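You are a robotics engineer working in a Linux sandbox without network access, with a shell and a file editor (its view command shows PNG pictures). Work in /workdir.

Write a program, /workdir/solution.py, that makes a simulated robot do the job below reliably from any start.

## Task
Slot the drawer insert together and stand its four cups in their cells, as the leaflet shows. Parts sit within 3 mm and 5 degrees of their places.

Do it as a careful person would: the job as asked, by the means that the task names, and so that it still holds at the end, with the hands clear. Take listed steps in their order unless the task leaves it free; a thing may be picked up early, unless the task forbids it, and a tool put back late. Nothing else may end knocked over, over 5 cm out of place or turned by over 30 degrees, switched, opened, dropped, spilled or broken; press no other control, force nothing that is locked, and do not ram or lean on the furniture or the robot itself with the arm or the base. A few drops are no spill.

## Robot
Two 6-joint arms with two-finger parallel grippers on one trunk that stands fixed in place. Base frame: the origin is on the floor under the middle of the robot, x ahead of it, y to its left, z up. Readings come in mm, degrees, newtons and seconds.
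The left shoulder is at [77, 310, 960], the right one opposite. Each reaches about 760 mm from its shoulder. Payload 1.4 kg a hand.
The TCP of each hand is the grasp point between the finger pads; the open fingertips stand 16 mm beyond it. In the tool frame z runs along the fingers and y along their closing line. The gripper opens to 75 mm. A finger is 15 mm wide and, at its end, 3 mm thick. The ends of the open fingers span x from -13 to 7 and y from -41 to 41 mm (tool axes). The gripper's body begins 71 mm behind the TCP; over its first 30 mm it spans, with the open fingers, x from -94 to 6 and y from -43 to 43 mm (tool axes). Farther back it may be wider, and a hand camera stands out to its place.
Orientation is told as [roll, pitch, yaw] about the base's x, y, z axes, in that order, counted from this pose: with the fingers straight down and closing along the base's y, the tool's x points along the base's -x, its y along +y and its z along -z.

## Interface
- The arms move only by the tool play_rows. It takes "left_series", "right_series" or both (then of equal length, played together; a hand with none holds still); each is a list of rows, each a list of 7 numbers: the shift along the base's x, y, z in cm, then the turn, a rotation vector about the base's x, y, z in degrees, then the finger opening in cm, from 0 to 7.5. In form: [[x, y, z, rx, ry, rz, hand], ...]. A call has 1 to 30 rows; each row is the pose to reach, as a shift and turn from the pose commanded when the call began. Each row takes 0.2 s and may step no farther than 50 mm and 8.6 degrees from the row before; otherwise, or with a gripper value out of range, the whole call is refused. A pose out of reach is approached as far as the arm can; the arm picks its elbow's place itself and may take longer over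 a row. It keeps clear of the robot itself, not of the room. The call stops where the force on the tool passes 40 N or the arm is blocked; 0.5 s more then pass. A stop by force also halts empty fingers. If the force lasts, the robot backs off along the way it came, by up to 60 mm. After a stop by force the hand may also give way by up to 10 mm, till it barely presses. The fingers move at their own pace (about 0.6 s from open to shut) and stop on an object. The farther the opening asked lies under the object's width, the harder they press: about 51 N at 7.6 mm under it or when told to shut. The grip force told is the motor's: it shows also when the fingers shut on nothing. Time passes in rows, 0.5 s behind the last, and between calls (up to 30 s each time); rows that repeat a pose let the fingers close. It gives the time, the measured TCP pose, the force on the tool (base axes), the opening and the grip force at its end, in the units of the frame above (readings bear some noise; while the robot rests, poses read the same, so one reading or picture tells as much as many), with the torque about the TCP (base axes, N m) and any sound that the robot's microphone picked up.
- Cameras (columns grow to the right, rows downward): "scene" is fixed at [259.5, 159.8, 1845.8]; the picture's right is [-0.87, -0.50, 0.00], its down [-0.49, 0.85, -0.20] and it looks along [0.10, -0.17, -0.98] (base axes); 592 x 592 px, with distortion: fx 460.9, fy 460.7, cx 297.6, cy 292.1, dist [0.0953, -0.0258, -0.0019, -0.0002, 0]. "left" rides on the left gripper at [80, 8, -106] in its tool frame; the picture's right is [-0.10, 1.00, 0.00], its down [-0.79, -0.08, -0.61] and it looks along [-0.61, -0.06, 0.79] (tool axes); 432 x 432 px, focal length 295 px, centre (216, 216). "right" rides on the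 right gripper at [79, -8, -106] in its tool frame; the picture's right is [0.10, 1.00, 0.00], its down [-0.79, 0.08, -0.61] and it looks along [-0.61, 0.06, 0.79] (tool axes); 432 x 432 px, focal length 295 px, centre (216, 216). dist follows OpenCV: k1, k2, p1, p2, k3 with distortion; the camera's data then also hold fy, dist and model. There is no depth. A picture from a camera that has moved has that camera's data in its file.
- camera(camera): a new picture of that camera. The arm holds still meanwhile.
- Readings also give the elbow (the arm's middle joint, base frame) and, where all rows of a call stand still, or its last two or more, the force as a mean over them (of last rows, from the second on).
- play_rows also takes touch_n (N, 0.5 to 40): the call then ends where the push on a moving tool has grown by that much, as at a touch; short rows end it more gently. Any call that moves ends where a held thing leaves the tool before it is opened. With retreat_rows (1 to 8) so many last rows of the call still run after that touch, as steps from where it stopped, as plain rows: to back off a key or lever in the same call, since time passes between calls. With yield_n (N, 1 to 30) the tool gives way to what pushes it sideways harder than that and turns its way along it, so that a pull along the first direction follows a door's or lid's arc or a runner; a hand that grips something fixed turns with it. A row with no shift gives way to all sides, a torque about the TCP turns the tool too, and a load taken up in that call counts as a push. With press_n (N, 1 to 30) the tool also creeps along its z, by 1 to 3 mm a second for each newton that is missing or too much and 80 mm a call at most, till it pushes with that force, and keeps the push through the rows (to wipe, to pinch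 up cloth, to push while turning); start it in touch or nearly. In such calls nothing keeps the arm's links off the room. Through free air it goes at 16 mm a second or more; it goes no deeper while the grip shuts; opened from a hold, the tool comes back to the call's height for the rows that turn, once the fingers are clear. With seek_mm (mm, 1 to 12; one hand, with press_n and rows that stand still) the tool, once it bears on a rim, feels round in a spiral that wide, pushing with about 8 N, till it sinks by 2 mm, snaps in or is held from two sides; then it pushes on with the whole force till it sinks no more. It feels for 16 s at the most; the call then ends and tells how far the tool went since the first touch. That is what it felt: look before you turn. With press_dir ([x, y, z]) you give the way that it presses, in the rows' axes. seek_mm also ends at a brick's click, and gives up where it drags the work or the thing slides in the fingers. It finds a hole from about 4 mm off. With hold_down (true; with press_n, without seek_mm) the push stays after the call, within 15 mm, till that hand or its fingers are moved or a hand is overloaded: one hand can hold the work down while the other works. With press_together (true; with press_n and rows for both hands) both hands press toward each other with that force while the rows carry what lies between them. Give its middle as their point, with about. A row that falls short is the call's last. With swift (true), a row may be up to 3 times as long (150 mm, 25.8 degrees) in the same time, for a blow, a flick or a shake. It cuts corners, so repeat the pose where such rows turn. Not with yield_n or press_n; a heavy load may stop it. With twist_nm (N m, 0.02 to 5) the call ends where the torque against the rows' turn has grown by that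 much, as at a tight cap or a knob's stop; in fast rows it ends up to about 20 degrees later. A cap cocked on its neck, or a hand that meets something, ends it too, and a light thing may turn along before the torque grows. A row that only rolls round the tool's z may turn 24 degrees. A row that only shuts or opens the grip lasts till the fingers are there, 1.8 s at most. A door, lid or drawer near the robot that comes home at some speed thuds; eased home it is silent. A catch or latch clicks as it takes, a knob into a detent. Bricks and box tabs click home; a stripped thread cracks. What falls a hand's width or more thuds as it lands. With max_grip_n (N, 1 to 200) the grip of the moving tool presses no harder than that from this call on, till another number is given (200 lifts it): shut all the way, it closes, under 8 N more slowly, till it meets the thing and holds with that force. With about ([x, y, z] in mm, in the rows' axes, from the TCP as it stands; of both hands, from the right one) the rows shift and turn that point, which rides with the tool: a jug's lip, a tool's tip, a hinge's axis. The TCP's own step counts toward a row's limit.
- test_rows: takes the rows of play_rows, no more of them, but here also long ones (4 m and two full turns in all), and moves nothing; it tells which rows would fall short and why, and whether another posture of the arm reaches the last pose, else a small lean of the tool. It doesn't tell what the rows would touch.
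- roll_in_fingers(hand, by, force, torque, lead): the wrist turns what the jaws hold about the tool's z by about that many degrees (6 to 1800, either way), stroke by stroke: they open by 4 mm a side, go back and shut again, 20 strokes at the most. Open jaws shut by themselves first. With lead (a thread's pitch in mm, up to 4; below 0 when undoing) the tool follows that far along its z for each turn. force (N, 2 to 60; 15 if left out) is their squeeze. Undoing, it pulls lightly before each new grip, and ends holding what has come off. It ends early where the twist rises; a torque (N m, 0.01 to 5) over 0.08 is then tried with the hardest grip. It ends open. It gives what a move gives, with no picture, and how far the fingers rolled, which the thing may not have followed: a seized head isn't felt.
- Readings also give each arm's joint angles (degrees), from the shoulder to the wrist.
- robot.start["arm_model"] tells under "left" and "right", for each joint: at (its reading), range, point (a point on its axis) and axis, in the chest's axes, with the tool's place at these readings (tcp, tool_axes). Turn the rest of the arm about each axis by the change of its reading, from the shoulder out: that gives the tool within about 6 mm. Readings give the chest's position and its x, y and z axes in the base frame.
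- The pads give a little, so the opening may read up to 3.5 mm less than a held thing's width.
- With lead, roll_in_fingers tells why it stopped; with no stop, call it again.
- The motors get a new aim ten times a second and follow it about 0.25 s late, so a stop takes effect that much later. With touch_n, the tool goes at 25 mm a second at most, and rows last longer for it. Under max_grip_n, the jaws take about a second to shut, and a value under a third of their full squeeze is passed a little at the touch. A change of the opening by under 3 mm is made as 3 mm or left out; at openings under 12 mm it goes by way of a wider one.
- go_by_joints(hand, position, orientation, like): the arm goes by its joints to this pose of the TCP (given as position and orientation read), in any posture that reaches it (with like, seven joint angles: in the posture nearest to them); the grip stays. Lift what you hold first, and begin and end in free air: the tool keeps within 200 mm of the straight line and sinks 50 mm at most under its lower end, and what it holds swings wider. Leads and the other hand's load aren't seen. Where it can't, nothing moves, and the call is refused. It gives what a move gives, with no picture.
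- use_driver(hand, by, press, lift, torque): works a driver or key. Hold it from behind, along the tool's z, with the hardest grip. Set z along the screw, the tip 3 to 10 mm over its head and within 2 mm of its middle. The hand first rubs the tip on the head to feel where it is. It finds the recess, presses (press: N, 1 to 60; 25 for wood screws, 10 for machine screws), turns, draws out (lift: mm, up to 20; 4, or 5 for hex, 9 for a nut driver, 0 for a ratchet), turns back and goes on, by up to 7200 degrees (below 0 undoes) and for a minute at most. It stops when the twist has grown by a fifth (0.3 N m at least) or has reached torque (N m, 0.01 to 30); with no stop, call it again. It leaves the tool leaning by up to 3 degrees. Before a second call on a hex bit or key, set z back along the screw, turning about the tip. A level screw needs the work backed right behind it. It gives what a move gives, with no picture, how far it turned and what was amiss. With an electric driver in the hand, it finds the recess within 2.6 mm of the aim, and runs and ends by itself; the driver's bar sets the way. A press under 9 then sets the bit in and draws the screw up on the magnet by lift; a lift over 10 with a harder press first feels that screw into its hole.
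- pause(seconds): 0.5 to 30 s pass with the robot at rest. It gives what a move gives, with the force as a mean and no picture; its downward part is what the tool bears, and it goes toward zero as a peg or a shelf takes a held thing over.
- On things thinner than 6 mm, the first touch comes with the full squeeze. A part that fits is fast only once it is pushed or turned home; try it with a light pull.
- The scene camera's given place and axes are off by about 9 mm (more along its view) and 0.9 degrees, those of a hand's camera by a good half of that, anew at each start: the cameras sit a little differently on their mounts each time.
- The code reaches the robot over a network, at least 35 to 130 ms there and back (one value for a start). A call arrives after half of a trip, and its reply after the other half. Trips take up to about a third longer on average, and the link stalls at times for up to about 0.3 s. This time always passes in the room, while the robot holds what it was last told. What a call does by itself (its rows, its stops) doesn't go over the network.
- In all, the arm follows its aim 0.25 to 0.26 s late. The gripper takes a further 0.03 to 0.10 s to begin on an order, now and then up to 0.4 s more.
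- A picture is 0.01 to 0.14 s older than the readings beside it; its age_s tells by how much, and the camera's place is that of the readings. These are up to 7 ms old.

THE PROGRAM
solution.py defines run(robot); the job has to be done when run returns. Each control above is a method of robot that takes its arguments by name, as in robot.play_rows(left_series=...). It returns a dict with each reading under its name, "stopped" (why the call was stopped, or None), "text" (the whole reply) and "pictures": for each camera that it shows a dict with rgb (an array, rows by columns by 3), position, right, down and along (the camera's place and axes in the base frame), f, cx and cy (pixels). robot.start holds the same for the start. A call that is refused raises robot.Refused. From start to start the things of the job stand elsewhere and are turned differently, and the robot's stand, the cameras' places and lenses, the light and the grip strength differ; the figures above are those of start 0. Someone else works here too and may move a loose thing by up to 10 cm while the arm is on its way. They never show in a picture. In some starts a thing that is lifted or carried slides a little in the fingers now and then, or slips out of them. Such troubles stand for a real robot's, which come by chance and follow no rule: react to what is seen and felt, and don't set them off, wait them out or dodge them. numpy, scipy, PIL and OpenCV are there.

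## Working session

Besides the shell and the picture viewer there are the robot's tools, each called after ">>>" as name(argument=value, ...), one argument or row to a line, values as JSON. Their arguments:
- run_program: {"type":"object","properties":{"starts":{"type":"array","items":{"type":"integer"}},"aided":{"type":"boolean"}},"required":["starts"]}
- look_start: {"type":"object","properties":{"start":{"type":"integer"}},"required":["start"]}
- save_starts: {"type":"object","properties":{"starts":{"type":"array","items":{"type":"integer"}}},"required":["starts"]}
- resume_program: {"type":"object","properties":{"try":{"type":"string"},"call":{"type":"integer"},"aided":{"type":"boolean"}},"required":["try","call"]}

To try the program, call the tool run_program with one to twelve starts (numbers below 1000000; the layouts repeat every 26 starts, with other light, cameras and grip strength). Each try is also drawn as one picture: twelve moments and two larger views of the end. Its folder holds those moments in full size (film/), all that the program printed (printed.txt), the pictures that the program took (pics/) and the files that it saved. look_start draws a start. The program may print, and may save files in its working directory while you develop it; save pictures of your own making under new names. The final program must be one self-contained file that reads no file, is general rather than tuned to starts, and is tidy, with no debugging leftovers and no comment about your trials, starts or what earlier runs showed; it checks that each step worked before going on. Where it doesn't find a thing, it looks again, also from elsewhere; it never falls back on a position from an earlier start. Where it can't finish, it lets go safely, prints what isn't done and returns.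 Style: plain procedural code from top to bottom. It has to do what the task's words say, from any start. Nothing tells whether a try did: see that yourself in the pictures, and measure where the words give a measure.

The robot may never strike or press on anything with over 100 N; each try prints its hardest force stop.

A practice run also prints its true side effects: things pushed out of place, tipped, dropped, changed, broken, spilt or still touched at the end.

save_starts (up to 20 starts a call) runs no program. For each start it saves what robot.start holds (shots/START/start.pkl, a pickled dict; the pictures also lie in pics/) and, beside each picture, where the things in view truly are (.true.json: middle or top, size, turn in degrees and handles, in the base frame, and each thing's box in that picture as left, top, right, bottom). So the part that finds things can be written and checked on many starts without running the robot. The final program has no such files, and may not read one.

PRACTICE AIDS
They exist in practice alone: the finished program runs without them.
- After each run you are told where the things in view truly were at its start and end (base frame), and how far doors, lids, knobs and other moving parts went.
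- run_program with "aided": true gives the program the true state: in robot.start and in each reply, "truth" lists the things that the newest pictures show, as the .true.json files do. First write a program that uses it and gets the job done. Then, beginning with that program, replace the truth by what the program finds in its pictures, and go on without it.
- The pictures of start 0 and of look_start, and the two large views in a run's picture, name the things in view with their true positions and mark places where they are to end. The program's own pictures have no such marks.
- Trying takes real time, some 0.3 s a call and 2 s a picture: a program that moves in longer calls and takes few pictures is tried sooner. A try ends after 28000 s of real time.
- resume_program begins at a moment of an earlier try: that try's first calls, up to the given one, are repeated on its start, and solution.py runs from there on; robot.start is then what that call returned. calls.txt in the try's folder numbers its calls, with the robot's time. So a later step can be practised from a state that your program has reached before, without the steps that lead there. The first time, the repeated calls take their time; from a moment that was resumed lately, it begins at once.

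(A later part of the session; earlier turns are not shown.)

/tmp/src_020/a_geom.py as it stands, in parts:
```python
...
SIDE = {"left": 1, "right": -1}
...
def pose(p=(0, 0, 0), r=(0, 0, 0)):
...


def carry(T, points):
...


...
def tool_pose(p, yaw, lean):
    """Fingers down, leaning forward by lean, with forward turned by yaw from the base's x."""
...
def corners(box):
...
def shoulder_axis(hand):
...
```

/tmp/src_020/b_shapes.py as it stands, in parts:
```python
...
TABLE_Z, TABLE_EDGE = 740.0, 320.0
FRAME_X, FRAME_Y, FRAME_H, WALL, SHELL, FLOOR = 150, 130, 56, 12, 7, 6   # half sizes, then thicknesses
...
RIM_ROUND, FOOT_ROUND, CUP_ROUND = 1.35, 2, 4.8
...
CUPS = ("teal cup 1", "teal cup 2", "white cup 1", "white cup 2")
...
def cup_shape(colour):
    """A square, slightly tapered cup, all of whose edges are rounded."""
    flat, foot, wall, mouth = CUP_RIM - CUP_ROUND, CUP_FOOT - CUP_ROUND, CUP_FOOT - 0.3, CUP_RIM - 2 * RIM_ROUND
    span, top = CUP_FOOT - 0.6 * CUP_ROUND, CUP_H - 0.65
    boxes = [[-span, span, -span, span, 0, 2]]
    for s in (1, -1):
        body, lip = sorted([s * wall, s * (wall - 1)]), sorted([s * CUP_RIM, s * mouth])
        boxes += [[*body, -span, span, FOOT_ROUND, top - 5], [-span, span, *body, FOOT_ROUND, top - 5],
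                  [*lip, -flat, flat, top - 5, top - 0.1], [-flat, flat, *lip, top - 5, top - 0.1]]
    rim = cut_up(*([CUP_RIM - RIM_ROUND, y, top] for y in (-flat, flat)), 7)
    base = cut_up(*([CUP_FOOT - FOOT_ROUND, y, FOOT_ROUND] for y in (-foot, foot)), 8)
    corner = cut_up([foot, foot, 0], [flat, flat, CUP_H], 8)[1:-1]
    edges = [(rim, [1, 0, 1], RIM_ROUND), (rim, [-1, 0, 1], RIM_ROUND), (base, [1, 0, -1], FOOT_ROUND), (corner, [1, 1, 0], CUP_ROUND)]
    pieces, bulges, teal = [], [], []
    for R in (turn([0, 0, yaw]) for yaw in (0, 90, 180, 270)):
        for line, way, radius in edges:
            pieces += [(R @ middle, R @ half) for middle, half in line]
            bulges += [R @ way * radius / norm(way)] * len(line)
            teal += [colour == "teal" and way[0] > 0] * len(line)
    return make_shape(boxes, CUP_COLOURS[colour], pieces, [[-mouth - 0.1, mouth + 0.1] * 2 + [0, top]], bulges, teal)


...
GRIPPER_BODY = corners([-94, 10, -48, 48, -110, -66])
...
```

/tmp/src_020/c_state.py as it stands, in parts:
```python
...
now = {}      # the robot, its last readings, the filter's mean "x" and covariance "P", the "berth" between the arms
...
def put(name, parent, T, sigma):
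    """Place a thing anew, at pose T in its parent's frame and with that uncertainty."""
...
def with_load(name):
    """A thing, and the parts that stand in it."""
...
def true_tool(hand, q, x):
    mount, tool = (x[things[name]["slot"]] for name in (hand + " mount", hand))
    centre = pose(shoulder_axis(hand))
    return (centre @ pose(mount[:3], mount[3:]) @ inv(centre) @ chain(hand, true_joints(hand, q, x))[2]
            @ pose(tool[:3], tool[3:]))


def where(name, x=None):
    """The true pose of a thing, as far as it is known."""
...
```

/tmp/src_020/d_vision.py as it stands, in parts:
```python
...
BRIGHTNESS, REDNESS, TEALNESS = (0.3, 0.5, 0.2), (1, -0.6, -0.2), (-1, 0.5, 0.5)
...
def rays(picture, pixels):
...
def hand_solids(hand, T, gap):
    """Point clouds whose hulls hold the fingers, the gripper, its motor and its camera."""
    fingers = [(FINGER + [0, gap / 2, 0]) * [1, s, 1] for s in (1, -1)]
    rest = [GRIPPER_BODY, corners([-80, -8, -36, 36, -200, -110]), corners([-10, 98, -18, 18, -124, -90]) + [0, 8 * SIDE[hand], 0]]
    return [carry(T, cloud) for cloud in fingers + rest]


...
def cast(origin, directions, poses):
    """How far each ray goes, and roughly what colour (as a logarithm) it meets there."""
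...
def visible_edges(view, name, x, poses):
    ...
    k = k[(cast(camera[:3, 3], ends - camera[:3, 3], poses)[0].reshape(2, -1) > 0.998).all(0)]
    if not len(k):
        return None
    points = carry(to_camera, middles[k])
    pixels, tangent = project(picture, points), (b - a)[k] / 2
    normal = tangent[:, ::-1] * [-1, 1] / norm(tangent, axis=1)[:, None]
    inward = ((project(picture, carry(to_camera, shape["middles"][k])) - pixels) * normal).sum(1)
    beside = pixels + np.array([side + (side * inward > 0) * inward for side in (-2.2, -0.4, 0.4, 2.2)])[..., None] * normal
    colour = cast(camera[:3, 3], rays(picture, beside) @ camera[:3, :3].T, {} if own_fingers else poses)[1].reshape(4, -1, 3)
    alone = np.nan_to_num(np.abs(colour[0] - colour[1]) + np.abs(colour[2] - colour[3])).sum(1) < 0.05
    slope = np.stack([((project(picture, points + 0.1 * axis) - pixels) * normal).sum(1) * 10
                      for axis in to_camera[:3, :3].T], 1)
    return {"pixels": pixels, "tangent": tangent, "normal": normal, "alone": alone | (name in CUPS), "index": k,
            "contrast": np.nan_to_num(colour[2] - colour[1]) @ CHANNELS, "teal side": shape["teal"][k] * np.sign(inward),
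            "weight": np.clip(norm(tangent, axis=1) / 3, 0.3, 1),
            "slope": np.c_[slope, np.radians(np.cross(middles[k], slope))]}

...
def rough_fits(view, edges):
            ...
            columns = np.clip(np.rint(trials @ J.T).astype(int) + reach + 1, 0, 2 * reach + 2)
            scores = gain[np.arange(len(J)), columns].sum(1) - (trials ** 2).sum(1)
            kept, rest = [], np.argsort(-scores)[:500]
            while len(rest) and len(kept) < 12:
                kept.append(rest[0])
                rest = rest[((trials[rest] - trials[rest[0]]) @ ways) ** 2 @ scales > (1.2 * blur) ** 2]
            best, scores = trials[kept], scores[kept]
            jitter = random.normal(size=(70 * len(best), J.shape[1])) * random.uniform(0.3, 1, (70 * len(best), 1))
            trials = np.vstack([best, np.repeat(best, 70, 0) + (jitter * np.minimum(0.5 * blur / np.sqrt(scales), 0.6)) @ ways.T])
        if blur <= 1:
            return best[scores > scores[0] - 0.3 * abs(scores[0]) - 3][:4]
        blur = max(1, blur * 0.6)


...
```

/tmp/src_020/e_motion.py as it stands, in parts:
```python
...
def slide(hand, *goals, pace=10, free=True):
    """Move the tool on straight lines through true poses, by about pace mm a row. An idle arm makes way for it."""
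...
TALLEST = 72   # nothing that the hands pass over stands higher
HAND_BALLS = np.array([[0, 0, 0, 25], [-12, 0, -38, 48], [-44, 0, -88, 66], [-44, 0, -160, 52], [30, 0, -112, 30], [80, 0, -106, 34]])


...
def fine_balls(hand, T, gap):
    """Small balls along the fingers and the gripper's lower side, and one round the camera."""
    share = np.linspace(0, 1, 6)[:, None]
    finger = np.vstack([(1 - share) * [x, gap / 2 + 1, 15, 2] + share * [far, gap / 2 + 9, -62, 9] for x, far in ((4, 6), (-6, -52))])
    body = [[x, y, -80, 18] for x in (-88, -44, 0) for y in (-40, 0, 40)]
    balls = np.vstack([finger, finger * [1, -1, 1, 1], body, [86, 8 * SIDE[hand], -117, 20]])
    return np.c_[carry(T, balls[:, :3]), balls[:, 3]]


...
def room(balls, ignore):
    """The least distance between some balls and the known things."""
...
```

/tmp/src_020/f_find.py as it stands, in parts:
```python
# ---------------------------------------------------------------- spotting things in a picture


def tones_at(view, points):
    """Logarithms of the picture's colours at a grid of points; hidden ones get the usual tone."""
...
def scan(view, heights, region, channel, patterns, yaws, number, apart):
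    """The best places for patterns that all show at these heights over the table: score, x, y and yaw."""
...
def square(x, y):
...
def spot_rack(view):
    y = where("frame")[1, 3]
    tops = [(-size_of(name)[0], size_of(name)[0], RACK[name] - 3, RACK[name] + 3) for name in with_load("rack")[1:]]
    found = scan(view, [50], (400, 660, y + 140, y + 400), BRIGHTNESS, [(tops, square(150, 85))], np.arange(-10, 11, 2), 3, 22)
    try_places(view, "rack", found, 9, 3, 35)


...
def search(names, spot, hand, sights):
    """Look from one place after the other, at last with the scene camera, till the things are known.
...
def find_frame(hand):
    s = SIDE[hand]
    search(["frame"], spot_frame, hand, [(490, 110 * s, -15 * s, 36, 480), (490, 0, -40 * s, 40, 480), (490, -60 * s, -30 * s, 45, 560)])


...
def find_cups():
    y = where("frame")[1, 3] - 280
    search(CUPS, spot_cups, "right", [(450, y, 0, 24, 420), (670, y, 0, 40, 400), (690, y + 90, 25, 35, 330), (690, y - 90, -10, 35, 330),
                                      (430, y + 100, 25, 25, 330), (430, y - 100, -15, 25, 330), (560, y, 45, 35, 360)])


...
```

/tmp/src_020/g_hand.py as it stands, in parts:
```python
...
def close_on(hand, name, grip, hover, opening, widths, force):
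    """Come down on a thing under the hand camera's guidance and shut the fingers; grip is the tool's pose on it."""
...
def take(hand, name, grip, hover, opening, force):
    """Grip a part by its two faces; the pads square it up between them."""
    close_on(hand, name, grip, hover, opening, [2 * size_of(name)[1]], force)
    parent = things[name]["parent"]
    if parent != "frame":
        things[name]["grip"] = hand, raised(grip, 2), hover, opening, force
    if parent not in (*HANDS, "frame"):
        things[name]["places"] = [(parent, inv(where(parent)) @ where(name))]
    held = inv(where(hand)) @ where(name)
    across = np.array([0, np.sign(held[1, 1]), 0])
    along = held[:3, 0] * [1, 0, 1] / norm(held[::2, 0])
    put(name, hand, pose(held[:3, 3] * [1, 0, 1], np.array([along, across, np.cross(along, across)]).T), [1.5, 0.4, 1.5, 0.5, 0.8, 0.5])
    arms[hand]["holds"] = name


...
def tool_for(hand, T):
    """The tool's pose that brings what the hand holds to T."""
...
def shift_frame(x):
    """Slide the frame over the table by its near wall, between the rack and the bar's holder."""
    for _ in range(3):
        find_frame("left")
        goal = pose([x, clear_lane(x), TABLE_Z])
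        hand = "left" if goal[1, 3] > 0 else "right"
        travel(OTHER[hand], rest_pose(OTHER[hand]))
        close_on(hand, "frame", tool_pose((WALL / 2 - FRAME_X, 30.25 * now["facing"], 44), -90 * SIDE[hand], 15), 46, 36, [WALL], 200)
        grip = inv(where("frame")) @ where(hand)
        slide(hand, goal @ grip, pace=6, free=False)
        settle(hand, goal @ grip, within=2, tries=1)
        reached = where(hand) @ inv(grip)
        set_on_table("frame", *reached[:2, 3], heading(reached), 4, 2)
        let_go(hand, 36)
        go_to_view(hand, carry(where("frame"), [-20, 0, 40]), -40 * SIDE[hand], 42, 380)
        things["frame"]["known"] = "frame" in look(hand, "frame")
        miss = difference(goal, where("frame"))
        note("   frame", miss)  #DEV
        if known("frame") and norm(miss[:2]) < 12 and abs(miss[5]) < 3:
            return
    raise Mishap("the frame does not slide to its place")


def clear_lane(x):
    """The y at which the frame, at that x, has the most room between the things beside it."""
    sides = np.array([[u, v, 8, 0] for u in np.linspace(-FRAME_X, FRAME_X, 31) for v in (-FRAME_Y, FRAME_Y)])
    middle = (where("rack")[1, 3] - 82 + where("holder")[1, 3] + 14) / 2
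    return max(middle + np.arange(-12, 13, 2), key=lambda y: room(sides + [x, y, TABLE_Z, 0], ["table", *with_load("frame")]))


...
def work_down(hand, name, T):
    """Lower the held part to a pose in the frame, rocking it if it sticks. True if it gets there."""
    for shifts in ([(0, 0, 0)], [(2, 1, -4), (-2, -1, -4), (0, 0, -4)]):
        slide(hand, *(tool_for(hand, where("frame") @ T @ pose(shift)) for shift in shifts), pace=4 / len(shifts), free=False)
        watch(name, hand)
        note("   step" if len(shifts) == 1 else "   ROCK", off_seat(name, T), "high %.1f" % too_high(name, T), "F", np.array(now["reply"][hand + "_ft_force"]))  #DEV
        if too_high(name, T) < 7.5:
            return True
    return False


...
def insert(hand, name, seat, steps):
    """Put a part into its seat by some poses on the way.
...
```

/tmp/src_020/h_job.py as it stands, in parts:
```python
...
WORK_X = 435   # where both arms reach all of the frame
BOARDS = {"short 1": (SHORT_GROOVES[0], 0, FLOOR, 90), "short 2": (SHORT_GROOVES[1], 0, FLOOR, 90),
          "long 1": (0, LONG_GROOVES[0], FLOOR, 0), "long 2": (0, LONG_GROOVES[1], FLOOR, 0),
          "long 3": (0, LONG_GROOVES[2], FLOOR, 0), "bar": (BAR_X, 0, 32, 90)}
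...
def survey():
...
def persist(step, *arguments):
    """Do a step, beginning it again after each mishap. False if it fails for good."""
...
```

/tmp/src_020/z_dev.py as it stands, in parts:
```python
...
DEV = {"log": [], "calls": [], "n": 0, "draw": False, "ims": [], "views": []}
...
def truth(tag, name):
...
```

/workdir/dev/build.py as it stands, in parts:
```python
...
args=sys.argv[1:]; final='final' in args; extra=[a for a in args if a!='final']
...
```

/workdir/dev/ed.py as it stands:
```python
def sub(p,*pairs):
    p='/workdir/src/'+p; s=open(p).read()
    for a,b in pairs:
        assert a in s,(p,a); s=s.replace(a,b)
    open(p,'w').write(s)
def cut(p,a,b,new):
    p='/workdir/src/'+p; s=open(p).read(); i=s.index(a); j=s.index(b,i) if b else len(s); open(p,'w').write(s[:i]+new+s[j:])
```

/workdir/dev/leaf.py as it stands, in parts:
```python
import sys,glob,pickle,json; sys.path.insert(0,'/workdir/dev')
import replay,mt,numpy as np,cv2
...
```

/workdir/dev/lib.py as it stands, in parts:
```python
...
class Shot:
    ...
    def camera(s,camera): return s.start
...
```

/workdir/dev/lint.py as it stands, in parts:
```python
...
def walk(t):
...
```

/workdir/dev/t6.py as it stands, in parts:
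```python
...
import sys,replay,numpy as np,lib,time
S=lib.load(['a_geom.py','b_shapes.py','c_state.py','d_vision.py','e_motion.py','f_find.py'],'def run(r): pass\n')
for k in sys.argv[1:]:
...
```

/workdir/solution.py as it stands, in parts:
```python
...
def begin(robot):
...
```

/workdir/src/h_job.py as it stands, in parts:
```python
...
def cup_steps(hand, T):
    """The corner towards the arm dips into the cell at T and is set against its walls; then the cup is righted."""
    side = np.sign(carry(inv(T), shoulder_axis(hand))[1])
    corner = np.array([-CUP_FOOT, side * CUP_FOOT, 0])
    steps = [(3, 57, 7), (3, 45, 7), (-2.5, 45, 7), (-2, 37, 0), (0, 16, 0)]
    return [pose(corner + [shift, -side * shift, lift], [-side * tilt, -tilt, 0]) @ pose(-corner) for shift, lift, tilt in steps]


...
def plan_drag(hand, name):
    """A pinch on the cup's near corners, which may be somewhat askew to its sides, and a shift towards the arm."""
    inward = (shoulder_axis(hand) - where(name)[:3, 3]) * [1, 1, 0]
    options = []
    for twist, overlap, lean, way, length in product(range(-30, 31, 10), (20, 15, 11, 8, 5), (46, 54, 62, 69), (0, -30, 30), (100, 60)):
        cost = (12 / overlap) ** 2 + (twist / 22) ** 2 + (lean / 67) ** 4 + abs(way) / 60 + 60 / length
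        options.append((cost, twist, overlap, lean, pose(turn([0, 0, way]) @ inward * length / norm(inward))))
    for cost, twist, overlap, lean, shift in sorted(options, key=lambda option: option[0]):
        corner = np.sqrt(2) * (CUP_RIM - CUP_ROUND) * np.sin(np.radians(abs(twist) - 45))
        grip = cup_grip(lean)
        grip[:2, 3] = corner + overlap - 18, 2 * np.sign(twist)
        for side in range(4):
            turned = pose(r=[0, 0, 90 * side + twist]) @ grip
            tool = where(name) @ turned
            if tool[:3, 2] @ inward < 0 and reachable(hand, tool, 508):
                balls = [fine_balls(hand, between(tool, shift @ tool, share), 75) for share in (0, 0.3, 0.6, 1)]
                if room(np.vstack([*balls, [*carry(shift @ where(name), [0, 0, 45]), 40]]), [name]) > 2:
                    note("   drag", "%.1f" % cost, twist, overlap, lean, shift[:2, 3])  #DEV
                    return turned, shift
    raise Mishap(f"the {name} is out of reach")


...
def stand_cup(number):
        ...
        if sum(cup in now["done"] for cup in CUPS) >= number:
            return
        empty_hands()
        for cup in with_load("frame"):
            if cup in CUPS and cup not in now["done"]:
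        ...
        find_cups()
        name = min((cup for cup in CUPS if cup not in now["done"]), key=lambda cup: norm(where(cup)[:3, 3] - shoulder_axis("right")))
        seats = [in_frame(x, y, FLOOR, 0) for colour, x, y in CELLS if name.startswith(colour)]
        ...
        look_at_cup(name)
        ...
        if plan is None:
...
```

```bash
cd /workdir && cat > /tmp/tidy.py <<'EOF'
import sys; sys.path.insert(0,'/workdir/dev')
from ed import sub
sub('b_shapes.py',
 ("(rim, [-1, 0, 1], RIM_ROUND), (base,", "(rim, [-1, 0, 1], RIM_ROUND),\n             (base,"))
sub('c_state.py',
 ("    centre = pose(shoulder_axis(hand))\n    return (centre @ pose(mount[:3], mount[3:]) @ inv(centre) @",
  "    pivot = pose(shoulder_axis(hand))\n    return (pivot @ pose(mount[:3], mount[3:]) @ inv(pivot) @"))
sub('d_vision.py',
 ("    rest = [GRIPPER_BODY, corners([-80, -8, -36, 36, -200, -110]), corners([-10, 98, -18, 18, -124, -90]) + [0, 8 * SIDE[hand], 0]]\n    return [carry(T, cloud) for cloud in fingers + rest]",
  "    motor = corners([-80, -8, -36, 36, -200, -110])\n    camera = corners([-10, 98, -18, 18, -124, -90]) + [0, 8 * SIDE[hand], 0]\n    return [carry(T, cloud) for cloud in [*fingers, GRIPPER_BODY, motor, camera]]"),
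 ("    colour = cast(camera[:3, 3], rays(picture, beside) @ camera[:3, :3].T, {} if own_fingers else poses)[1].reshape(4, -1, 3)",
  "    directions = rays(picture, beside) @ camera[:3, :3].T\n    colour = cast(camera[:3, 3], directions, {} if own_fingers else poses)[1].reshape(4, -1, 3)"),
 ("            trials = np.vstack([best, np.repeat(best, 70, 0) + (jitter * np.minimum(0.5 * blur / np.sqrt(scales), 0.6)) @ ways.T])",
  "            jitter *= np.minimum(0.5 * blur / np.sqrt(scales), 0.6)\n            trials = np.vstack([best, np.repeat(best, 70, 0) + jitter @ ways.T])"))
sub('e_motion.py',
 ("[-44, 0, -160, 52], [30, 0, -112, 30]", "[-44, 0, -160, 52],\n                       [30, 0, -112, 30]"),
 ("share * [far, gap / 2 + 9, -62, 9] for x, far", "share * [far, gap / 2 + 9, -62, 9]\n                        for x, far"))
sub('f_find.py',
 ("in a picture\n\n\ndef tones_at", "in a picture\n\ndef tones_at"),
 ("    found = scan(view, [50], (400, 660, y + 140, y + 400), BRIGHTNESS, [(tops, square(150, 85))], np.arange(-10, 11, 2), 3, 22)",
  "    pattern = tops, square(150, 85)\n    found = scan(view, [50], (400, 660, y + 140, y + 400), BRIGHTNESS, [pattern], np.arange(-10, 11, 2), 3, 22)"),
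 ("""    search(["frame"], spot_frame, hand, [(490, 110 * s, -15 * s, 36, 480), (490, 0, -40 * s, 40, 480), (490, -60 * s, -30 * s, 45, 560)])""",
  """    sights = [(490, 110 * s, -15 * s, 36, 480), (490, 0, -40 * s, 40, 480), (490, -60 * s, -30 * s, 45, 560)]\n    search(["frame"], spot_frame, hand, sights)"""),
 ("""    search(CUPS, spot_cups, "right", [(450, y, 0, 24, 420), (670, y, 0, 40, 400), (690, y + 90, 25, 35, 330), (690, y - 90, -10, 35, 330),
                                      (430, y + 100, 25, 25, 330), (430, y - 100, -15, 25, 330), (560, y, 45, 35, 360)])""",
  """    sights = [(450, y, 0, 24, 420), (670, y, 0, 40, 400), (690, y + 90, 25, 35, 330), (690, y - 90, -10, 35, 330),
              (430, y + 100, 25, 25, 330), (430, y - 100, -15, 25, 330), (560, y, 45, 35, 360)]
    search(CUPS, spot_cups, "right", sights)"""))
sub('g_hand.py',
 ("    put(name, hand, pose(held[:3, 3] * [1, 0, 1], np.array([along, across, np.cross(along, across)]).T), [1.5, 0.4, 1.5, 0.5, 0.8, 0.5])",
  "    squared = pose(held[:3, 3] * [1, 0, 1], np.array([along, across, np.cross(along, across)]).T)\n    put(name, hand, squared, [1.5, 0.4, 1.5, 0.5, 0.8, 0.5])"),
 ("""        close_on(hand, "frame", tool_pose((WALL / 2 - FRAME_X, 30.25 * now["facing"], 44), -90 * SIDE[hand], 15), 46, 36, [WALL], 200)""",
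  """        on_wall = tool_pose((WALL / 2 - FRAME_X, 30.25 * now["facing"], 44), -90 * SIDE[hand], 15)\n        close_on(hand, "frame", on_wall, 46, 36, [WALL], 200)"""),
 ("""    return max(middle + np.arange(-12, 13, 2), key=lambda y: room(sides + [x, y, TABLE_Z, 0], ["table", *with_load("frame")]))""",
  """    ignored = ["table", *with_load("frame")]\n    return max(middle + np.arange(-12, 13, 2), key=lambda y: room(sides + [x, y, TABLE_Z, 0], ignored))"""),
 ("""        slide(hand, *(tool_for(hand, where("frame") @ T @ pose(shift)) for shift in shifts), pace=4 / len(shifts), free=False)""",
  """        goals = [tool_for(hand, where("frame") @ T @ pose(shift)) for shift in shifts]\n        slide(hand, *goals, pace=4 / len(goals), free=False)"""))
sub('h_job.py',
 ("[-side * tilt, -tilt, 0]) @ pose(-corner) for shift", "[-side * tilt, -tilt, 0]) @ pose(-corner)\n            for shift"),
 ("    for twist, overlap, lean, way, length in product(range(-30, 31, 10), (20, 15, 11, 8, 5), (46, 54, 62, 69), (0, -30, 30), (100, 60)):",
  "    choices = range(-30, 31, 10), (20, 15, 11, 8, 5), (46, 54, 62, 69), (0, -30, 30), (100, 60)\n    for twist, overlap, lean, way, length in product(*choices):"),
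 ("""        name = min((cup for cup in CUPS if cup not in now["done"]), key=lambda cup: norm(where(cup)[:3, 3] - shoulder_axis("right")))""",
  """        loose = [cup for cup in CUPS if cup not in now["done"]]\n        name = min(loose, key=lambda cup: norm(where(cup)[:3, 3] - shoulder_axis("right")))"""))
EOF
python3 /tmp/tidy.py; sed -n '/^def run/,$p' src/h_job.py
```

```text
def run(robot):
    begin(robot)
    survey()
    if persist(find_parts):
        home = where("frame")[0, 3] - 15
        if persist(shift_frame, WORK_X) and all(persist(fit_board, name) for name in BOARDS):
            all(persist(stand_cup, number + 1) for number in range(len(CUPS)))
        persist(empty_hands)
        truth("before push", None)  #DEV
        persist(shift_frame, home)
        persist(inspect)
    persist(park)
    truth("end", None)  #DEV
    missing = [name for name in (*BOARDS, *CUPS) if name not in now["done"]]
    print(f"Not in place: {', '.join(missing)}." if missing else "All dividers, the bar and the cups are in their places.")
```

```bash
cd /workdir && cat > /tmp/tidy2.py <<'EOF'
import sys; sys.path.insert(0,'/workdir/dev')
from ed import sub,cut
cut('h_job.py','def run(robot):',None,'''def assemble():
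    """Draw the frame near and put the parts in, in the leaflet's order, for as long as each step works."""
    boards = [(fit_board, name) for name in BOARDS]
    cups = [(stand_cup, number + 1) for number in range(len(CUPS))]
    for step, argument in [(shift_frame, WORK_X), *boards, *cups]:
        if not persist(step, argument):
            return


def run(robot):
    begin(robot)
    survey()
    if persist(find_parts):
        home = where("frame")[0, 3] - 15
        assemble()
        if persist(empty_hands):
            truth("before push", None)  #DEV
            persist(shift_frame, home)
            persist(inspect)
    persist(park)
    truth("end", None)  #DEV
    missing = [name for name in (*BOARDS, *CUPS) if name not in now["done"]]
    print(f"Not in place: {', '.join(missing)}." if missing else "All dividers, the bar and the cups are in their places.")
''')
EOF
python3 /tmp/tidy2.py && python3 dev/build.py final && python3 dev/lint.py && grep -n -i -E "DEV|truth|note\(|pickle|open\(|print\(" solution.py; python3 - <<'EOF'
import ast
src=open('/workdir/solution.py').read(); t=ast.parse(src)
for f in ast.walk(t):
    if isinstance(f,ast.FunctionDef):
        st={n.id for n in ast.walk(f) if isinstance(n,ast.Name) and isinstance(n.ctx,ast.Store)}|{a.arg for a in f.args.args}
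        ld={n.id for n in ast.walk(f) if isinstance(n,ast.Name) and isinstance(n.ctx,ast.Load)}
        u=st-ld-{'_'}
        if u: print(f.name,u)
import re
print('triple blank', len(re.findall(r'\n\n\n\n',src)))
EOF
python3 -c "import sys; sys.path.insert(0,'/workdir'); import solution"; md5sum solution.py; cp solution.py /tmp/final_a.py
```

```text
1769 lines
unused ['run']
twice [] longest line 124
1725:    print(f"Gave up: {reason}.")
1769:    print(f"Not in place: {', '.join(missing)}." if missing else "All dividers, the bar and the cups are in their places.")
triple blank 0
3c09d03bc6b49681af6605934dcc1e8b  solution.py
```

>>> run_program(
  starts=[260,261,262,263,264,265,266,267,268,269,270,271],
)

```text
start 260: the program ran to its end; ended at 803 s after 519 calls; force stops 0; side effects: none; picture: runs/021_start260/film.png
truly, at the start (base frame, mm): insert frame middle [520.0, 0.0, 768.0], turned -91.0 degrees; short divider middle [525.0, 279.0, 765.0], turned 0.0 degrees; short divider middle [525.0, 211.0, 765.0], turned 0.0 degrees; long divider middle [525.0, 313.0, 765.0], turned 0.0 degrees; long divider middle [525.0, 245.0, 765.0], turned 0.0 degrees; long divider middle [525.0, 177.0, 765.0], turned 0.0 degrees; walnut rest bar middle [525.0, -160.0, 757.0], turned 0.0 degrees; teal insert cup middle [720.0, -299.0, 773.0], turned -161.0 degrees; white insert cup middle [365.0, -224.0, 773.0], turned 28.0 degrees; white insert cup middle [454.0, -305.0, 773.0], turned -87.0 degrees; teal insert cup middle [371.0, -310.0, 773.0], turned -159.0 degrees; brown mailer left front ear middle [397.0, -478.0, 741.0], turned to -0.0 degrees (shut 90.0, open 0.0); brown mailer front wall middle [396.0, -600.0, 741.0], turned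 to 0.0 degrees (shut 90.0, open 0.0); brown mailer left outer wall middle [490.0, -469.0, 741.0], turned to 0.0 degrees (shut 90.0, open 0.0); brown mailer left wall top middle [490.0, -433.0, 741.0], turned to 0.0 degrees (shut 90.0, open 0.0); brown mailer left inner wall middle [490.0, -398.0, 741.0], turned to 0.0 degrees (shut 90.0, open 0.0)
truly, at the end (base frame, mm): insert frame middle [497.0, 7.0, 768.0], turned -91.0 degrees; short divider middle [512.0, 7.0, 771.0], turned -91.0 degrees; short divider middle [575.0, 6.0, 771.0], turned -91.0 degrees; long divider middle [498.0, 68.0, 771.0], turned -1.0 degrees; long divider middle [497.0, 7.0, 771.0], turned -1.0 degrees; long divider middle [496.0, -53.0, 771.0], turned -1.0 degrees; walnut rest bar middle [428.0, 9.0, 789.0], turned 89.0 degrees; teal insert cup middle [541.0, -83.0, 779.0], turned 179.0 degrees; white insert cup middle [605.0, -25.0, 779.0], turned -2.0 degrees; white insert cup middle [544.0, 36.0, 779.0], turned -91.0 degrees; teal insert cup middle [609.0, 96.0, 779.0], turned -91.0 degrees; brown mailer left front ear middle [397.0, -478.0, 741.0], turned to -0.0 degrees (shut 90.0, open 0.0); brown mailer front wall middle [396.0, -600.0, 741.0], turned to 0.0 degrees (shut 90.0, open 0.0); brown mailer left wall top middle [490.0, -433.0, 741.0], turned to 0.0 degrees (shut 90.0, open 0.0); brown mailer left outer wall middle [490.0, -469.0, 741.0], turned to 0.0 degrees (shut 90.0, open 0.0); brown mailer left inner wall middle [490.0, -398.0, 741.0], turned to 0.0 degrees (shut 90.0, open 0.0)
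truly, parts that move: brown mailer left front ear turns from 90 (shut) to 0 (open) degrees: -0 at the start, -0 to -0 on the way, -0 at the end; brown mailer front wall turns from 90 (shut) to 0 (open) degrees: 0 at the start, 0 to 0 on the way, 0 at the end; brown mailer left outer wall turns from 90 (shut) to 0 (open) degrees: 0 at the start, 0 to 0 on the way, 0 at the end; brown mailer left wall top turns from 90 (shut) to 0 (open) degrees: 0 at the start, 0 to 0 on the way, 0 at the end; brown mailer left inner wall turns from 90 (shut) to 0 (open) degrees: 0 at the start, 0 to 0 on the way, 0 at the end; brown mailer left back ear turns from 90 (shut) to 0 (open) degrees: 0 at the start, 0 to 0 on the way, 0 at the end; brown mailer left lid wing turns from 90 (shut) to 0 (open) degrees: 0 at the start, 0 to 0 on the way, 0 at the end
All dividers, the bar and the cups are in their places.

start 261: the program ran to its end; ended at 348 s after 225 calls; force stops 0; side effects: none; picture: runs/021_start261/film.png
truly, at the start (base frame, mm): insert frame middle [545.0, 61.0, 768.0], turned -91.0 degrees; short divider middle [525.0, 329.0, 765.0], turned 0.0 degrees; short divider middle [525.0, 261.0, 765.0], turned 0.0 degrees; long divider middle [525.0, 363.0, 765.0], turned 0.0 degrees; long divider middle [525.0, 295.0, 765.0], turned 0.0 degrees; long divider middle [525.0, 227.0, 765.0], turned 0.0 degrees; walnut rest bar middle [525.0, -110.0, 757.0], turned 0.0 degrees; teal insert cup middle [376.0, -276.0, 773.0], turned 129.0 degrees; white insert cup middle [424.0, -176.0, 773.0], turned -85.0 degrees; white insert cup middle [582.0, -165.0, 773.0], turned -134.0 degrees; teal insert cup middle [537.0, -255.0, 773.0], turned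 2.0 degrees; brown mailer left front ear middle [397.0, -428.0, 741.0], turned to -0.0 degrees (shut 90.0, open 0.0); brown mailer front wall middle [396.0, -550.0, 741.0], turned to 0.0 degrees (shut 90.0, open 0.0); brown mailer left outer wall middle [490.0, -419.0, 741.0], turned to 0.0 degrees (shut 90.0, open 0.0); brown mailer left wall top middle [490.0, -383.0, 741.0], turned to 0.0 degrees (shut 90.0, open 0.0); brown mailer middle [490.0, -550.0, 741.0], turned -90.0 degrees
truly, at the end (base frame, mm): insert frame middle [526.0, 54.0, 768.0], turned -92.0 degrees; short divider middle [542.0, 53.0, 771.0], turned -92.0 degrees; short divider middle [605.0, 52.0, 771.0], turned -92.0 degrees; long divider middle [525.0, 363.0, 765.0], turned 0.0 degrees; long divider middle [502.0, 208.0, 758.0], turned -1.0 degrees; long divider middle [525.0, -7.0, 771.0], turned -2.0 degrees; walnut rest bar middle [525.0, -110.0, 757.0], turned 0.0 degrees; teal insert cup middle [376.0, -276.0, 773.0], turned 129.0 degrees; white insert cup middle [424.0, -176.0, 773.0], turned -85.0 degrees; white insert cup middle [582.0, -165.0, 773.0], turned -134.0 degrees; teal insert cup middle [537.0, -255.0, 773.0], turned 2.0 degrees; brown mailer left front ear middle [397.0, -428.0, 741.0], turned to -0.0 degrees (shut 90.0, open 0.0); brown mailer front wall middle [396.0, -550.0, 741.0], turned to 0.0 degrees (shut 90.0, open 0.0); brown mailer left outer wall middle [490.0, -419.0, 741.0], turned to 0.0 degrees (shut 90.0, open 0.0); brown mailer left wall top middle [490.0, -383.0, 741.0], turned to 0.0 degrees (shut 90.0, open 0.0); brown mailer middle [490.0, -550.0, 741.0], turned -90.0 degrees
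truly, parts that move: brown mailer left front ear turns from 90 (shut) to 0 (open) degrees: -0 at the start, -0 to -0 on the way, -0 at the end; brown mailer front wall turns from 90 (shut) to 0 (open) degrees: 0 at the start, 0 to 0 on the way, 0 at the end; brown mailer left outer wall turns from 90 (shut) to 0 (open) degrees: 0 at the start, 0 to 0 on the way, 0 at the end; brown mailer left wall top turns from 90 (shut) to 0 (open) degrees: 0 at the start, 0 to 0 on the way, 0 at the end; brown mailer left inner wall turns from 90 (shut) to 0 (open) degrees: 0 at the start, 0 to 0 on the way, 0 at the end; brown mailer left back ear turns from 90 (shut) to 0 (open) degrees: 0 at the start, 0 to 0 on the way, 0 at the end
Gave up: cannot find the long 2.
Not in place: long 2, long 3, bar, teal cup 1, teal cup 2, white cup 1, white cup 2.

start 262: the program ran to its end; ended at 819 s after 535 calls; force stops 0; side effects: none; picture: runs/021_start262/film.png
truly, at the start (base frame, mm): insert frame middle [504.0, -95.0, 768.0], turned -84.0 degrees; short divider middle [525.0, 179.0, 765.0], turned 0.0 degrees; short divider middle [525.0, 111.0, 765.0], turned 0.0 degrees; long divider middle [525.0, 213.0, 765.0], turned 0.0 degrees; long divider middle [525.0, 145.0, 765.0], turned 0.0 degrees; long divider middle [525.0, 77.0, 765.0], turned 0.0 degrees; walnut rest bar middle [525.0, -260.0, 757.0], turned 0.0 degrees; teal insert cup middle [439.0, -406.0, 773.0], turned -86.0 degrees; white insert cup middle [571.0, -322.0, 773.0], turned -95.0 degrees; white insert cup middle [659.0, -335.0, 773.0], turned -55.0 degrees; teal insert cup middle [672.0, -419.0, 773.0], turned 165.0 degrees; brown mailer left front ear middle [397.0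, -578.0, 741.0], turned to -0.0 degrees (shut 90.0, open 0.0); brown mailer front wall middle [396.0, -700.0, 741.0], turned to 0.0 degrees (shut 90.0, open 0.0); brown mailer left inner wall middle [490.0, -498.0, 741.0], turned to 0.0 degrees (shut 90.0, open 0.0); brown mailer left wall top middle [490.0, -533.0, 741.0], turned to 0.0 degrees (shut 90.0, open 0.0); brown mailer left outer wall middle [490.0, -569.0, 741.0], turned to 0.0 degrees (shut 90.0, open 0.0)
truly, at the end (base frame, mm): insert frame middle [478.0, -94.0, 768.0], turned -91.0 degrees; short divider middle [493.0, -94.0, 771.0], turned -91.0 degrees; short divider middle [556.0, -95.0, 771.0], turned -91.0 degrees; long divider middle [479.0, -34.0, 771.0], turned -1.0 degrees; long divider middle [478.0, -94.0, 771.0], turned -1.0 degrees; long divider middle [478.0, -155.0, 771.0], turned -1.0 degrees; walnut rest bar middle [408.0, -93.0, 789.0], turned 89.0 degrees; teal insert cup middle [589.0, -5.0, 779.0], turned -90.0 degrees; white insert cup middle [587.0, -125.0, 779.0], turned -90.0 degrees; white insert cup middle [525.0, -65.0, 779.0], turned -90.0 degrees; teal insert cup middle [524.0, -185.0, 779.0], turned 179.0 degrees; brown mailer left front ear middle [397.0, -578.0, 741.0], turned to -0.0 degrees (shut 90.0, open 0.0); brown mailer left inner wall middle [490.0, -498.0, 741.0], turned to 0.0 degrees (shut 90.0, open 0.0); brown mailer left wall top middle [490.0, -533.0, 741.0], turned to 0.0 degrees (shut 90.0, open 0.0); brown mailer left outer wall middle [490.0, -569.0, 741.0], turned to 0.0 degrees (shut 90.0, open 0.0); brown mailer front wall middle [396.0, -700.0, 741.0], turned to 0.0 degrees (shut 90.0, open 0.0)
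truly, parts that move: brown mailer left front ear turns from 90 (shut) to 0 (open) degrees: -0 at the start, -0 to -0 on the way, -0 at the end; brown mailer front wall turns from 90 (shut) to 0 (open) degrees: 0 at the start, 0 to 0 on the way, 0 at the end; brown mailer left inner wall turns from 90 (shut) to 0 (open) degrees: 0 at the start, 0 to 0 on the way, 0 at the end; brown mailer left wall top turns from 90 (shut) to 0 (open) degrees: 0 at the start, 0 to 0 on the way, 0 at the end; brown mailer left outer wall turns from 90 (shut) to 0 (open) degrees: 0 at the start, 0 to 0 on the way, 0 at the end; brown mailer left back ear turns from 90 (shut) to 0 (open) degrees: 0 at the start, 0 to 0 on the way, 0 at the end; brown mailer left lid wing turns from 90 (shut) to 0 (open) degrees: 0 at the start, 0 to 0 on the way, 0 at the end
All dividers, the bar and the cups are in their places.

start 263: the program ran to its end; ended at 847 s after 569 calls; force stops 0; side effects: none; picture: runs/021_start263/film.png
truly, at the start (base frame, mm): insert frame middle [499.0, -97.0, 768.0], turned -93.0 degrees; short divider middle [525.0, 179.0, 765.0], turned 0.0 degrees; short divider middle [525.0, 111.0, 765.0], turned 0.0 degrees; long divider middle [525.0, 213.0, 765.0], turned 0.0 degrees; long divider middle [525.0, 145.0, 765.0], turned 0.0 degrees; long divider middle [525.0, 77.0, 765.0], turned 0.0 degrees; walnut rest bar middle [525.0, -260.0, 757.0], turned 0.0 degrees; teal insert cup middle [689.0, -347.0, 773.0], turned 77.0 degrees; white insert cup middle [354.0, -297.0, 773.0], turned -14.0 degrees; white insert cup middle [517.0, -360.0, 773.0], turned -175.0 degrees; teal insert cup middle [410.0, -392.0, 773.0], turned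 84.0 degrees; brown mailer left front ear middle [397.0, -578.0, 741.0], turned to -0.0 degrees (shut 90.0, open 0.0); brown mailer front wall middle [396.0, -700.0, 741.0], turned to 0.0 degrees (shut 90.0, open 0.0); brown mailer left wall top middle [490.0, -533.0, 741.0], turned to 0.0 degrees (shut 90.0, open 0.0); brown mailer left inner wall middle [490.0, -498.0, 741.0], turned to 0.0 degrees (shut 90.0, open 0.0); brown mailer left outer wall middle [490.0, -569.0, 741.0], turned to 0.0 degrees (shut 90.0, open 0.0)
truly, at the end (base frame, mm): insert frame middle [472.0, -92.0, 768.0], turned -92.0 degrees; short divider middle [487.0, -92.0, 771.0], turned -92.0 degrees; short divider middle [550.0, -94.0, 771.0], turned -92.0 degrees; long divider middle [473.0, -31.0, 771.0], turned -2.0 degrees; long divider middle [472.0, -92.0, 771.0], turned -2.0 degrees; long divider middle [470.0, -152.0, 771.0], turned -2.0 degrees; walnut rest bar middle [401.0, -90.0, 789.0], turned 88.0 degrees; teal insert cup middle [517.0, -184.0, 779.0], turned 89.0 degrees; white insert cup middle [580.0, -126.0, 779.0], turned -2.0 degrees; white insert cup middle [519.0, -63.0, 779.0], turned 178.0 degrees; teal insert cup middle [583.0, -3.0, 779.0], turned 88.0 degrees; brown mailer left front ear middle [397.0, -578.0, 741.0], turned to -0.0 degrees (shut 90.0, open 0.0); brown mailer left inner wall middle [490.0, -498.0, 741.0], turned to 0.0 degrees (shut 90.0, open 0.0); brown mailer left wall top middle [490.0, -533.0, 741.0], turned to 0.0 degrees (shut 90.0, open 0.0); brown mailer left outer wall middle [490.0, -569.0, 741.0], turned to 0.0 degrees (shut 90.0, open 0.0); brown mailer front wall middle [396.0, -700.0, 741.0], turned to 0.0 degrees (shut 90.0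, open 0.0)
truly, parts that move: brown mailer left front ear turns from 90 (shut) to 0 (open) degrees: -0 at the start, -0 to -0 on the way, -0 at the end; brown mailer front wall turns from 90 (shut) to 0 (open) degrees: 0 at the start, 0 to 0 on the way, 0 at the end; brown mailer left wall top turns from 90 (shut) to 0 (open) degrees: 0 at the start, 0 to 0 on the way, 0 at the end; brown mailer left inner wall turns from 90 (shut) to 0 (open) degrees: 0 at the start, 0 to 0 on the way, 0 at the end; brown mailer left outer wall turns from 90 (shut) to 0 (open) degrees: 0 at the start, 0 to 0 on the way, 0 at the end; brown mailer left back ear turns from 90 (shut) to 0 (open) degrees: 0 at the start, 0 to 0 on the way, 0 at the end; brown mailer left lid wing turns from 90 (shut) to 0 (open) degrees: 0 at the start, 0 to 0 on the way, 0 at the end
All dividers, the bar and the cups are in their places.

start 264: the program ran to its end; ended at 846 s after 536 calls; force stops 0; side effects: none; picture: runs/021_start264/film.png
truly, at the start (base frame, mm): insert frame middle [495.0, -7.0, 768.0], turned -91.0 degrees; short divider middle [525.0, 279.0, 765.0], turned 0.0 degrees; short divider middle [525.0, 211.0, 765.0], turned 0.0 degrees; long divider middle [525.0, 313.0, 765.0], turned 0.0 degrees; long divider middle [525.0, 245.0, 765.0], turned 0.0 degrees; long divider middle [525.0, 177.0, 765.0], turned 0.0 degrees; walnut rest bar middle [525.0, -160.0, 757.0], turned 0.0 degrees; teal insert cup middle [592.0, -213.0, 773.0], turned -4.0 degrees; white insert cup middle [416.0, -228.0, 773.0], turned -72.0 degrees; white insert cup middle [388.0, -334.0, 773.0], turned -162.0 degrees; teal insert cup middle [644.0, -296.0, 773.0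], turned 139.0 degrees; brown mailer left front ear middle [397.0, -478.0, 741.0], turned to -0.0 degrees (shut 90.0, open 0.0); brown mailer front wall middle [396.0, -600.0, 741.0], turned to 0.0 degrees (shut 90.0, open 0.0); brown mailer left outer wall middle [490.0, -469.0, 741.0], turned to 0.0 degrees (shut 90.0, open 0.0); brown mailer left wall top middle [490.0, -433.0, 741.0], turned to 0.0 degrees (shut 90.0, open 0.0); brown mailer left inner wall middle [490.0, -398.0, 741.0], turned to 0.0 degrees (shut 90.0, open 0.0)
truly, at the end (base frame, mm): insert frame middle [473.0, 6.0, 768.0], turned -91.0 degrees; short divider middle [488.0, 6.0, 771.0], turned -91.0 degrees; short divider middle [551.0, 5.0, 771.0], turned -91.0 degrees; long divider middle [474.0, 67.0, 771.0], turned -1.0 degrees; long divider middle [473.0, 7.0, 771.0], turned -1.0 degrees; long divider middle [471.0, -54.0, 771.0], turned -1.0 degrees; walnut rest bar middle [403.0, 8.0, 789.0], turned 89.0 degrees; teal insert cup middle [584.0, 94.0, 779.0], turned -2.0 degrees; white insert cup middle [581.0, -26.0, 779.0], turned -91.0 degrees; white insert cup middle [519.0, 37.0, 779.0], turned 179.0 degrees; teal insert cup middle [517.0, -85.0, 779.0], turned 178.0 degrees; brown mailer left front ear middle [397.0, -478.0, 741.0], turned to -0.0 degrees (shut 90.0, open 0.0); brown mailer front wall middle [396.0, -600.0, 741.0], turned to 0.0 degrees (shut 90.0, open 0.0); brown mailer left wall top middle [490.0, -433.0, 741.0], turned to 0.0 degrees (shut 90.0, open 0.0); brown mailer left outer wall middle [490.0, -469.0, 741.0], turned to 0.0 degrees (shut 90.0, open 0.0); brown mailer left inner wall middle [490.0, -398.0, 741.0], turned to 0.0 degrees (shut 90.0,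 open 0.0)
truly, parts that move: brown mailer left front ear turns from 90 (shut) to 0 (open) degrees: -0 at the start, -0 to -0 on the way, -0 at the end; brown mailer front wall turns from 90 (shut) to 0 (open) degrees: 0 at the start, 0 to 0 on the way, 0 at the end; brown mailer left outer wall turns from 90 (shut) to 0 (open) degrees: 0 at the start, 0 to 0 on the way, 0 at the end; brown mailer left wall top turns from 90 (shut) to 0 (open) degrees: 0 at the start, 0 to 0 on the way, 0 at the end; brown mailer left inner wall turns from 90 (shut) to 0 (open) degrees: 0 at the start, 0 to 0 on the way, 0 at the end; brown mailer left back ear turns from 90 (shut) to 0 (open) degrees: 0 at the start, 0 to 0 on the way, 0 at the end; brown mailer left lid wing turns from 90 (shut) to 0 (open) degrees: 0 at the start, 0 to 0 on the way, 0 at the end
All dividers, the bar and the cups are in their places.

start 265: the program ran to its end; ended at 856 s after 564 calls; force stops 0; side effects: none; picture: runs/021_start265/film.png
truly, at the start (base frame, mm): insert frame middle [508.0, 65.0, 768.0], turned -87.0 degrees; short divider middle [525.0, 329.0, 765.0], turned 0.0 degrees; short divider middle [525.0, 261.0, 765.0], turned 0.0 degrees; long divider middle [525.0, 363.0, 765.0], turned 0.0 degrees; long divider middle [525.0, 295.0, 765.0], turned 0.0 degrees; long divider middle [525.0, 227.0, 765.0], turned 0.0 degrees; walnut rest bar middle [525.0, -110.0, 757.0], turned 0.0 degrees; teal insert cup middle [588.0, -196.0, 773.0], turned 20.0 degrees; white insert cup middle [504.0, -230.0, 773.0], turned 84.0 degrees; white insert cup middle [703.0, -178.0, 773.0], turned 2.0 degrees; teal insert cup middle [383.0, -212.0, 773.0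], turned 145.0 degrees; brown mailer left front ear middle [397.0, -428.0, 741.0], turned to -0.0 degrees (shut 90.0, open 0.0); brown mailer front wall middle [396.0, -550.0, 741.0], turned to 0.0 degrees (shut 90.0, open 0.0); brown mailer left outer wall middle [490.0, -419.0, 741.0], turned to 0.0 degrees (shut 90.0, open 0.0); brown mailer left wall top middle [490.0, -383.0, 741.0], turned to 0.0 degrees (shut 90.0, open 0.0); brown mailer middle [490.0, -550.0, 741.0], turned -90.0 degrees
truly, at the end (base frame, mm): insert frame middle [474.0, 56.0, 768.0], turned -90.0 degrees; short divider middle [490.0, 56.0, 771.0], turned -90.0 degrees; short divider middle [553.0, 56.0, 771.0], turned -90.0 degrees; long divider middle [475.0, 117.0, 771.0], turned 0.0 degrees; long divider middle [475.0, 56.0, 771.0], turned 0.0 degrees; long divider middle [474.0, -4.0, 771.0], turned 0.0 degrees; walnut rest bar middle [405.0, 57.0, 789.0], turned 90.0 degrees; teal insert cup middle [520.0, -34.0, 779.0], turned -1.0 degrees; white insert cup middle [583.0, 25.0, 779.0], turned 90.0 degrees; white insert cup middle [522.0, 86.0, 779.0], turned 0.0 degrees; teal insert cup middle [583.0, 146.0, 779.0], turned 180.0 degrees; brown mailer left front ear middle [397.0, -428.0, 741.0], turned to -0.0 degrees (shut 90.0, open 0.0); brown mailer front wall middle [396.0, -550.0, 741.0], turned to 0.0 degrees (shut 90.0, open 0.0); brown mailer left outer wall middle [490.0, -419.0, 741.0], turned to 0.0 degrees (shut 90.0, open 0.0); brown mailer left wall top middle [490.0, -383.0, 741.0], turned to 0.0 degrees (shut 90.0, open 0.0); brown mailer middle [490.0, -550.0, 741.0], turned -90.0 degrees
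truly, parts that move: brown mailer left front ear turns from 90 (shut) to 0 (open) degrees: -0 at the start, -0 to -0 on the way, -0 at the end; brown mailer front wall turns from 90 (shut) to 0 (open) degrees: 0 at the start, 0 to 0 on the way, 0 at the end; brown mailer left outer wall turns from 90 (shut) to 0 (open) degrees: 0 at the start, 0 to 0 on the way, 0 at the end; brown mailer left wall top turns from 90 (shut) to 0 (open) degrees: 0 at the start, 0 to 0 on the way, 0 at the end; brown mailer left inner wall turns from 90 (shut) to 0 (open) degrees: 0 at the start, 0 to 0 on the way, 0 at the end; brown mailer left back ear turns from 90 (shut) to 0 (open) degrees: 0 at the start, 0 to 0 on the way, 0 at the end; brown mailer left lid wing turns from 90 (shut) to 0 (open) degrees: 0 at the start, 0 to 0 on the way, 0 at the end
All dividers, the bar and the cups are in their places.

start 266: the program ran to its end; ended at 898 s after 579 calls; force stops 0; side effects: none; picture: runs/021_start266/film.png
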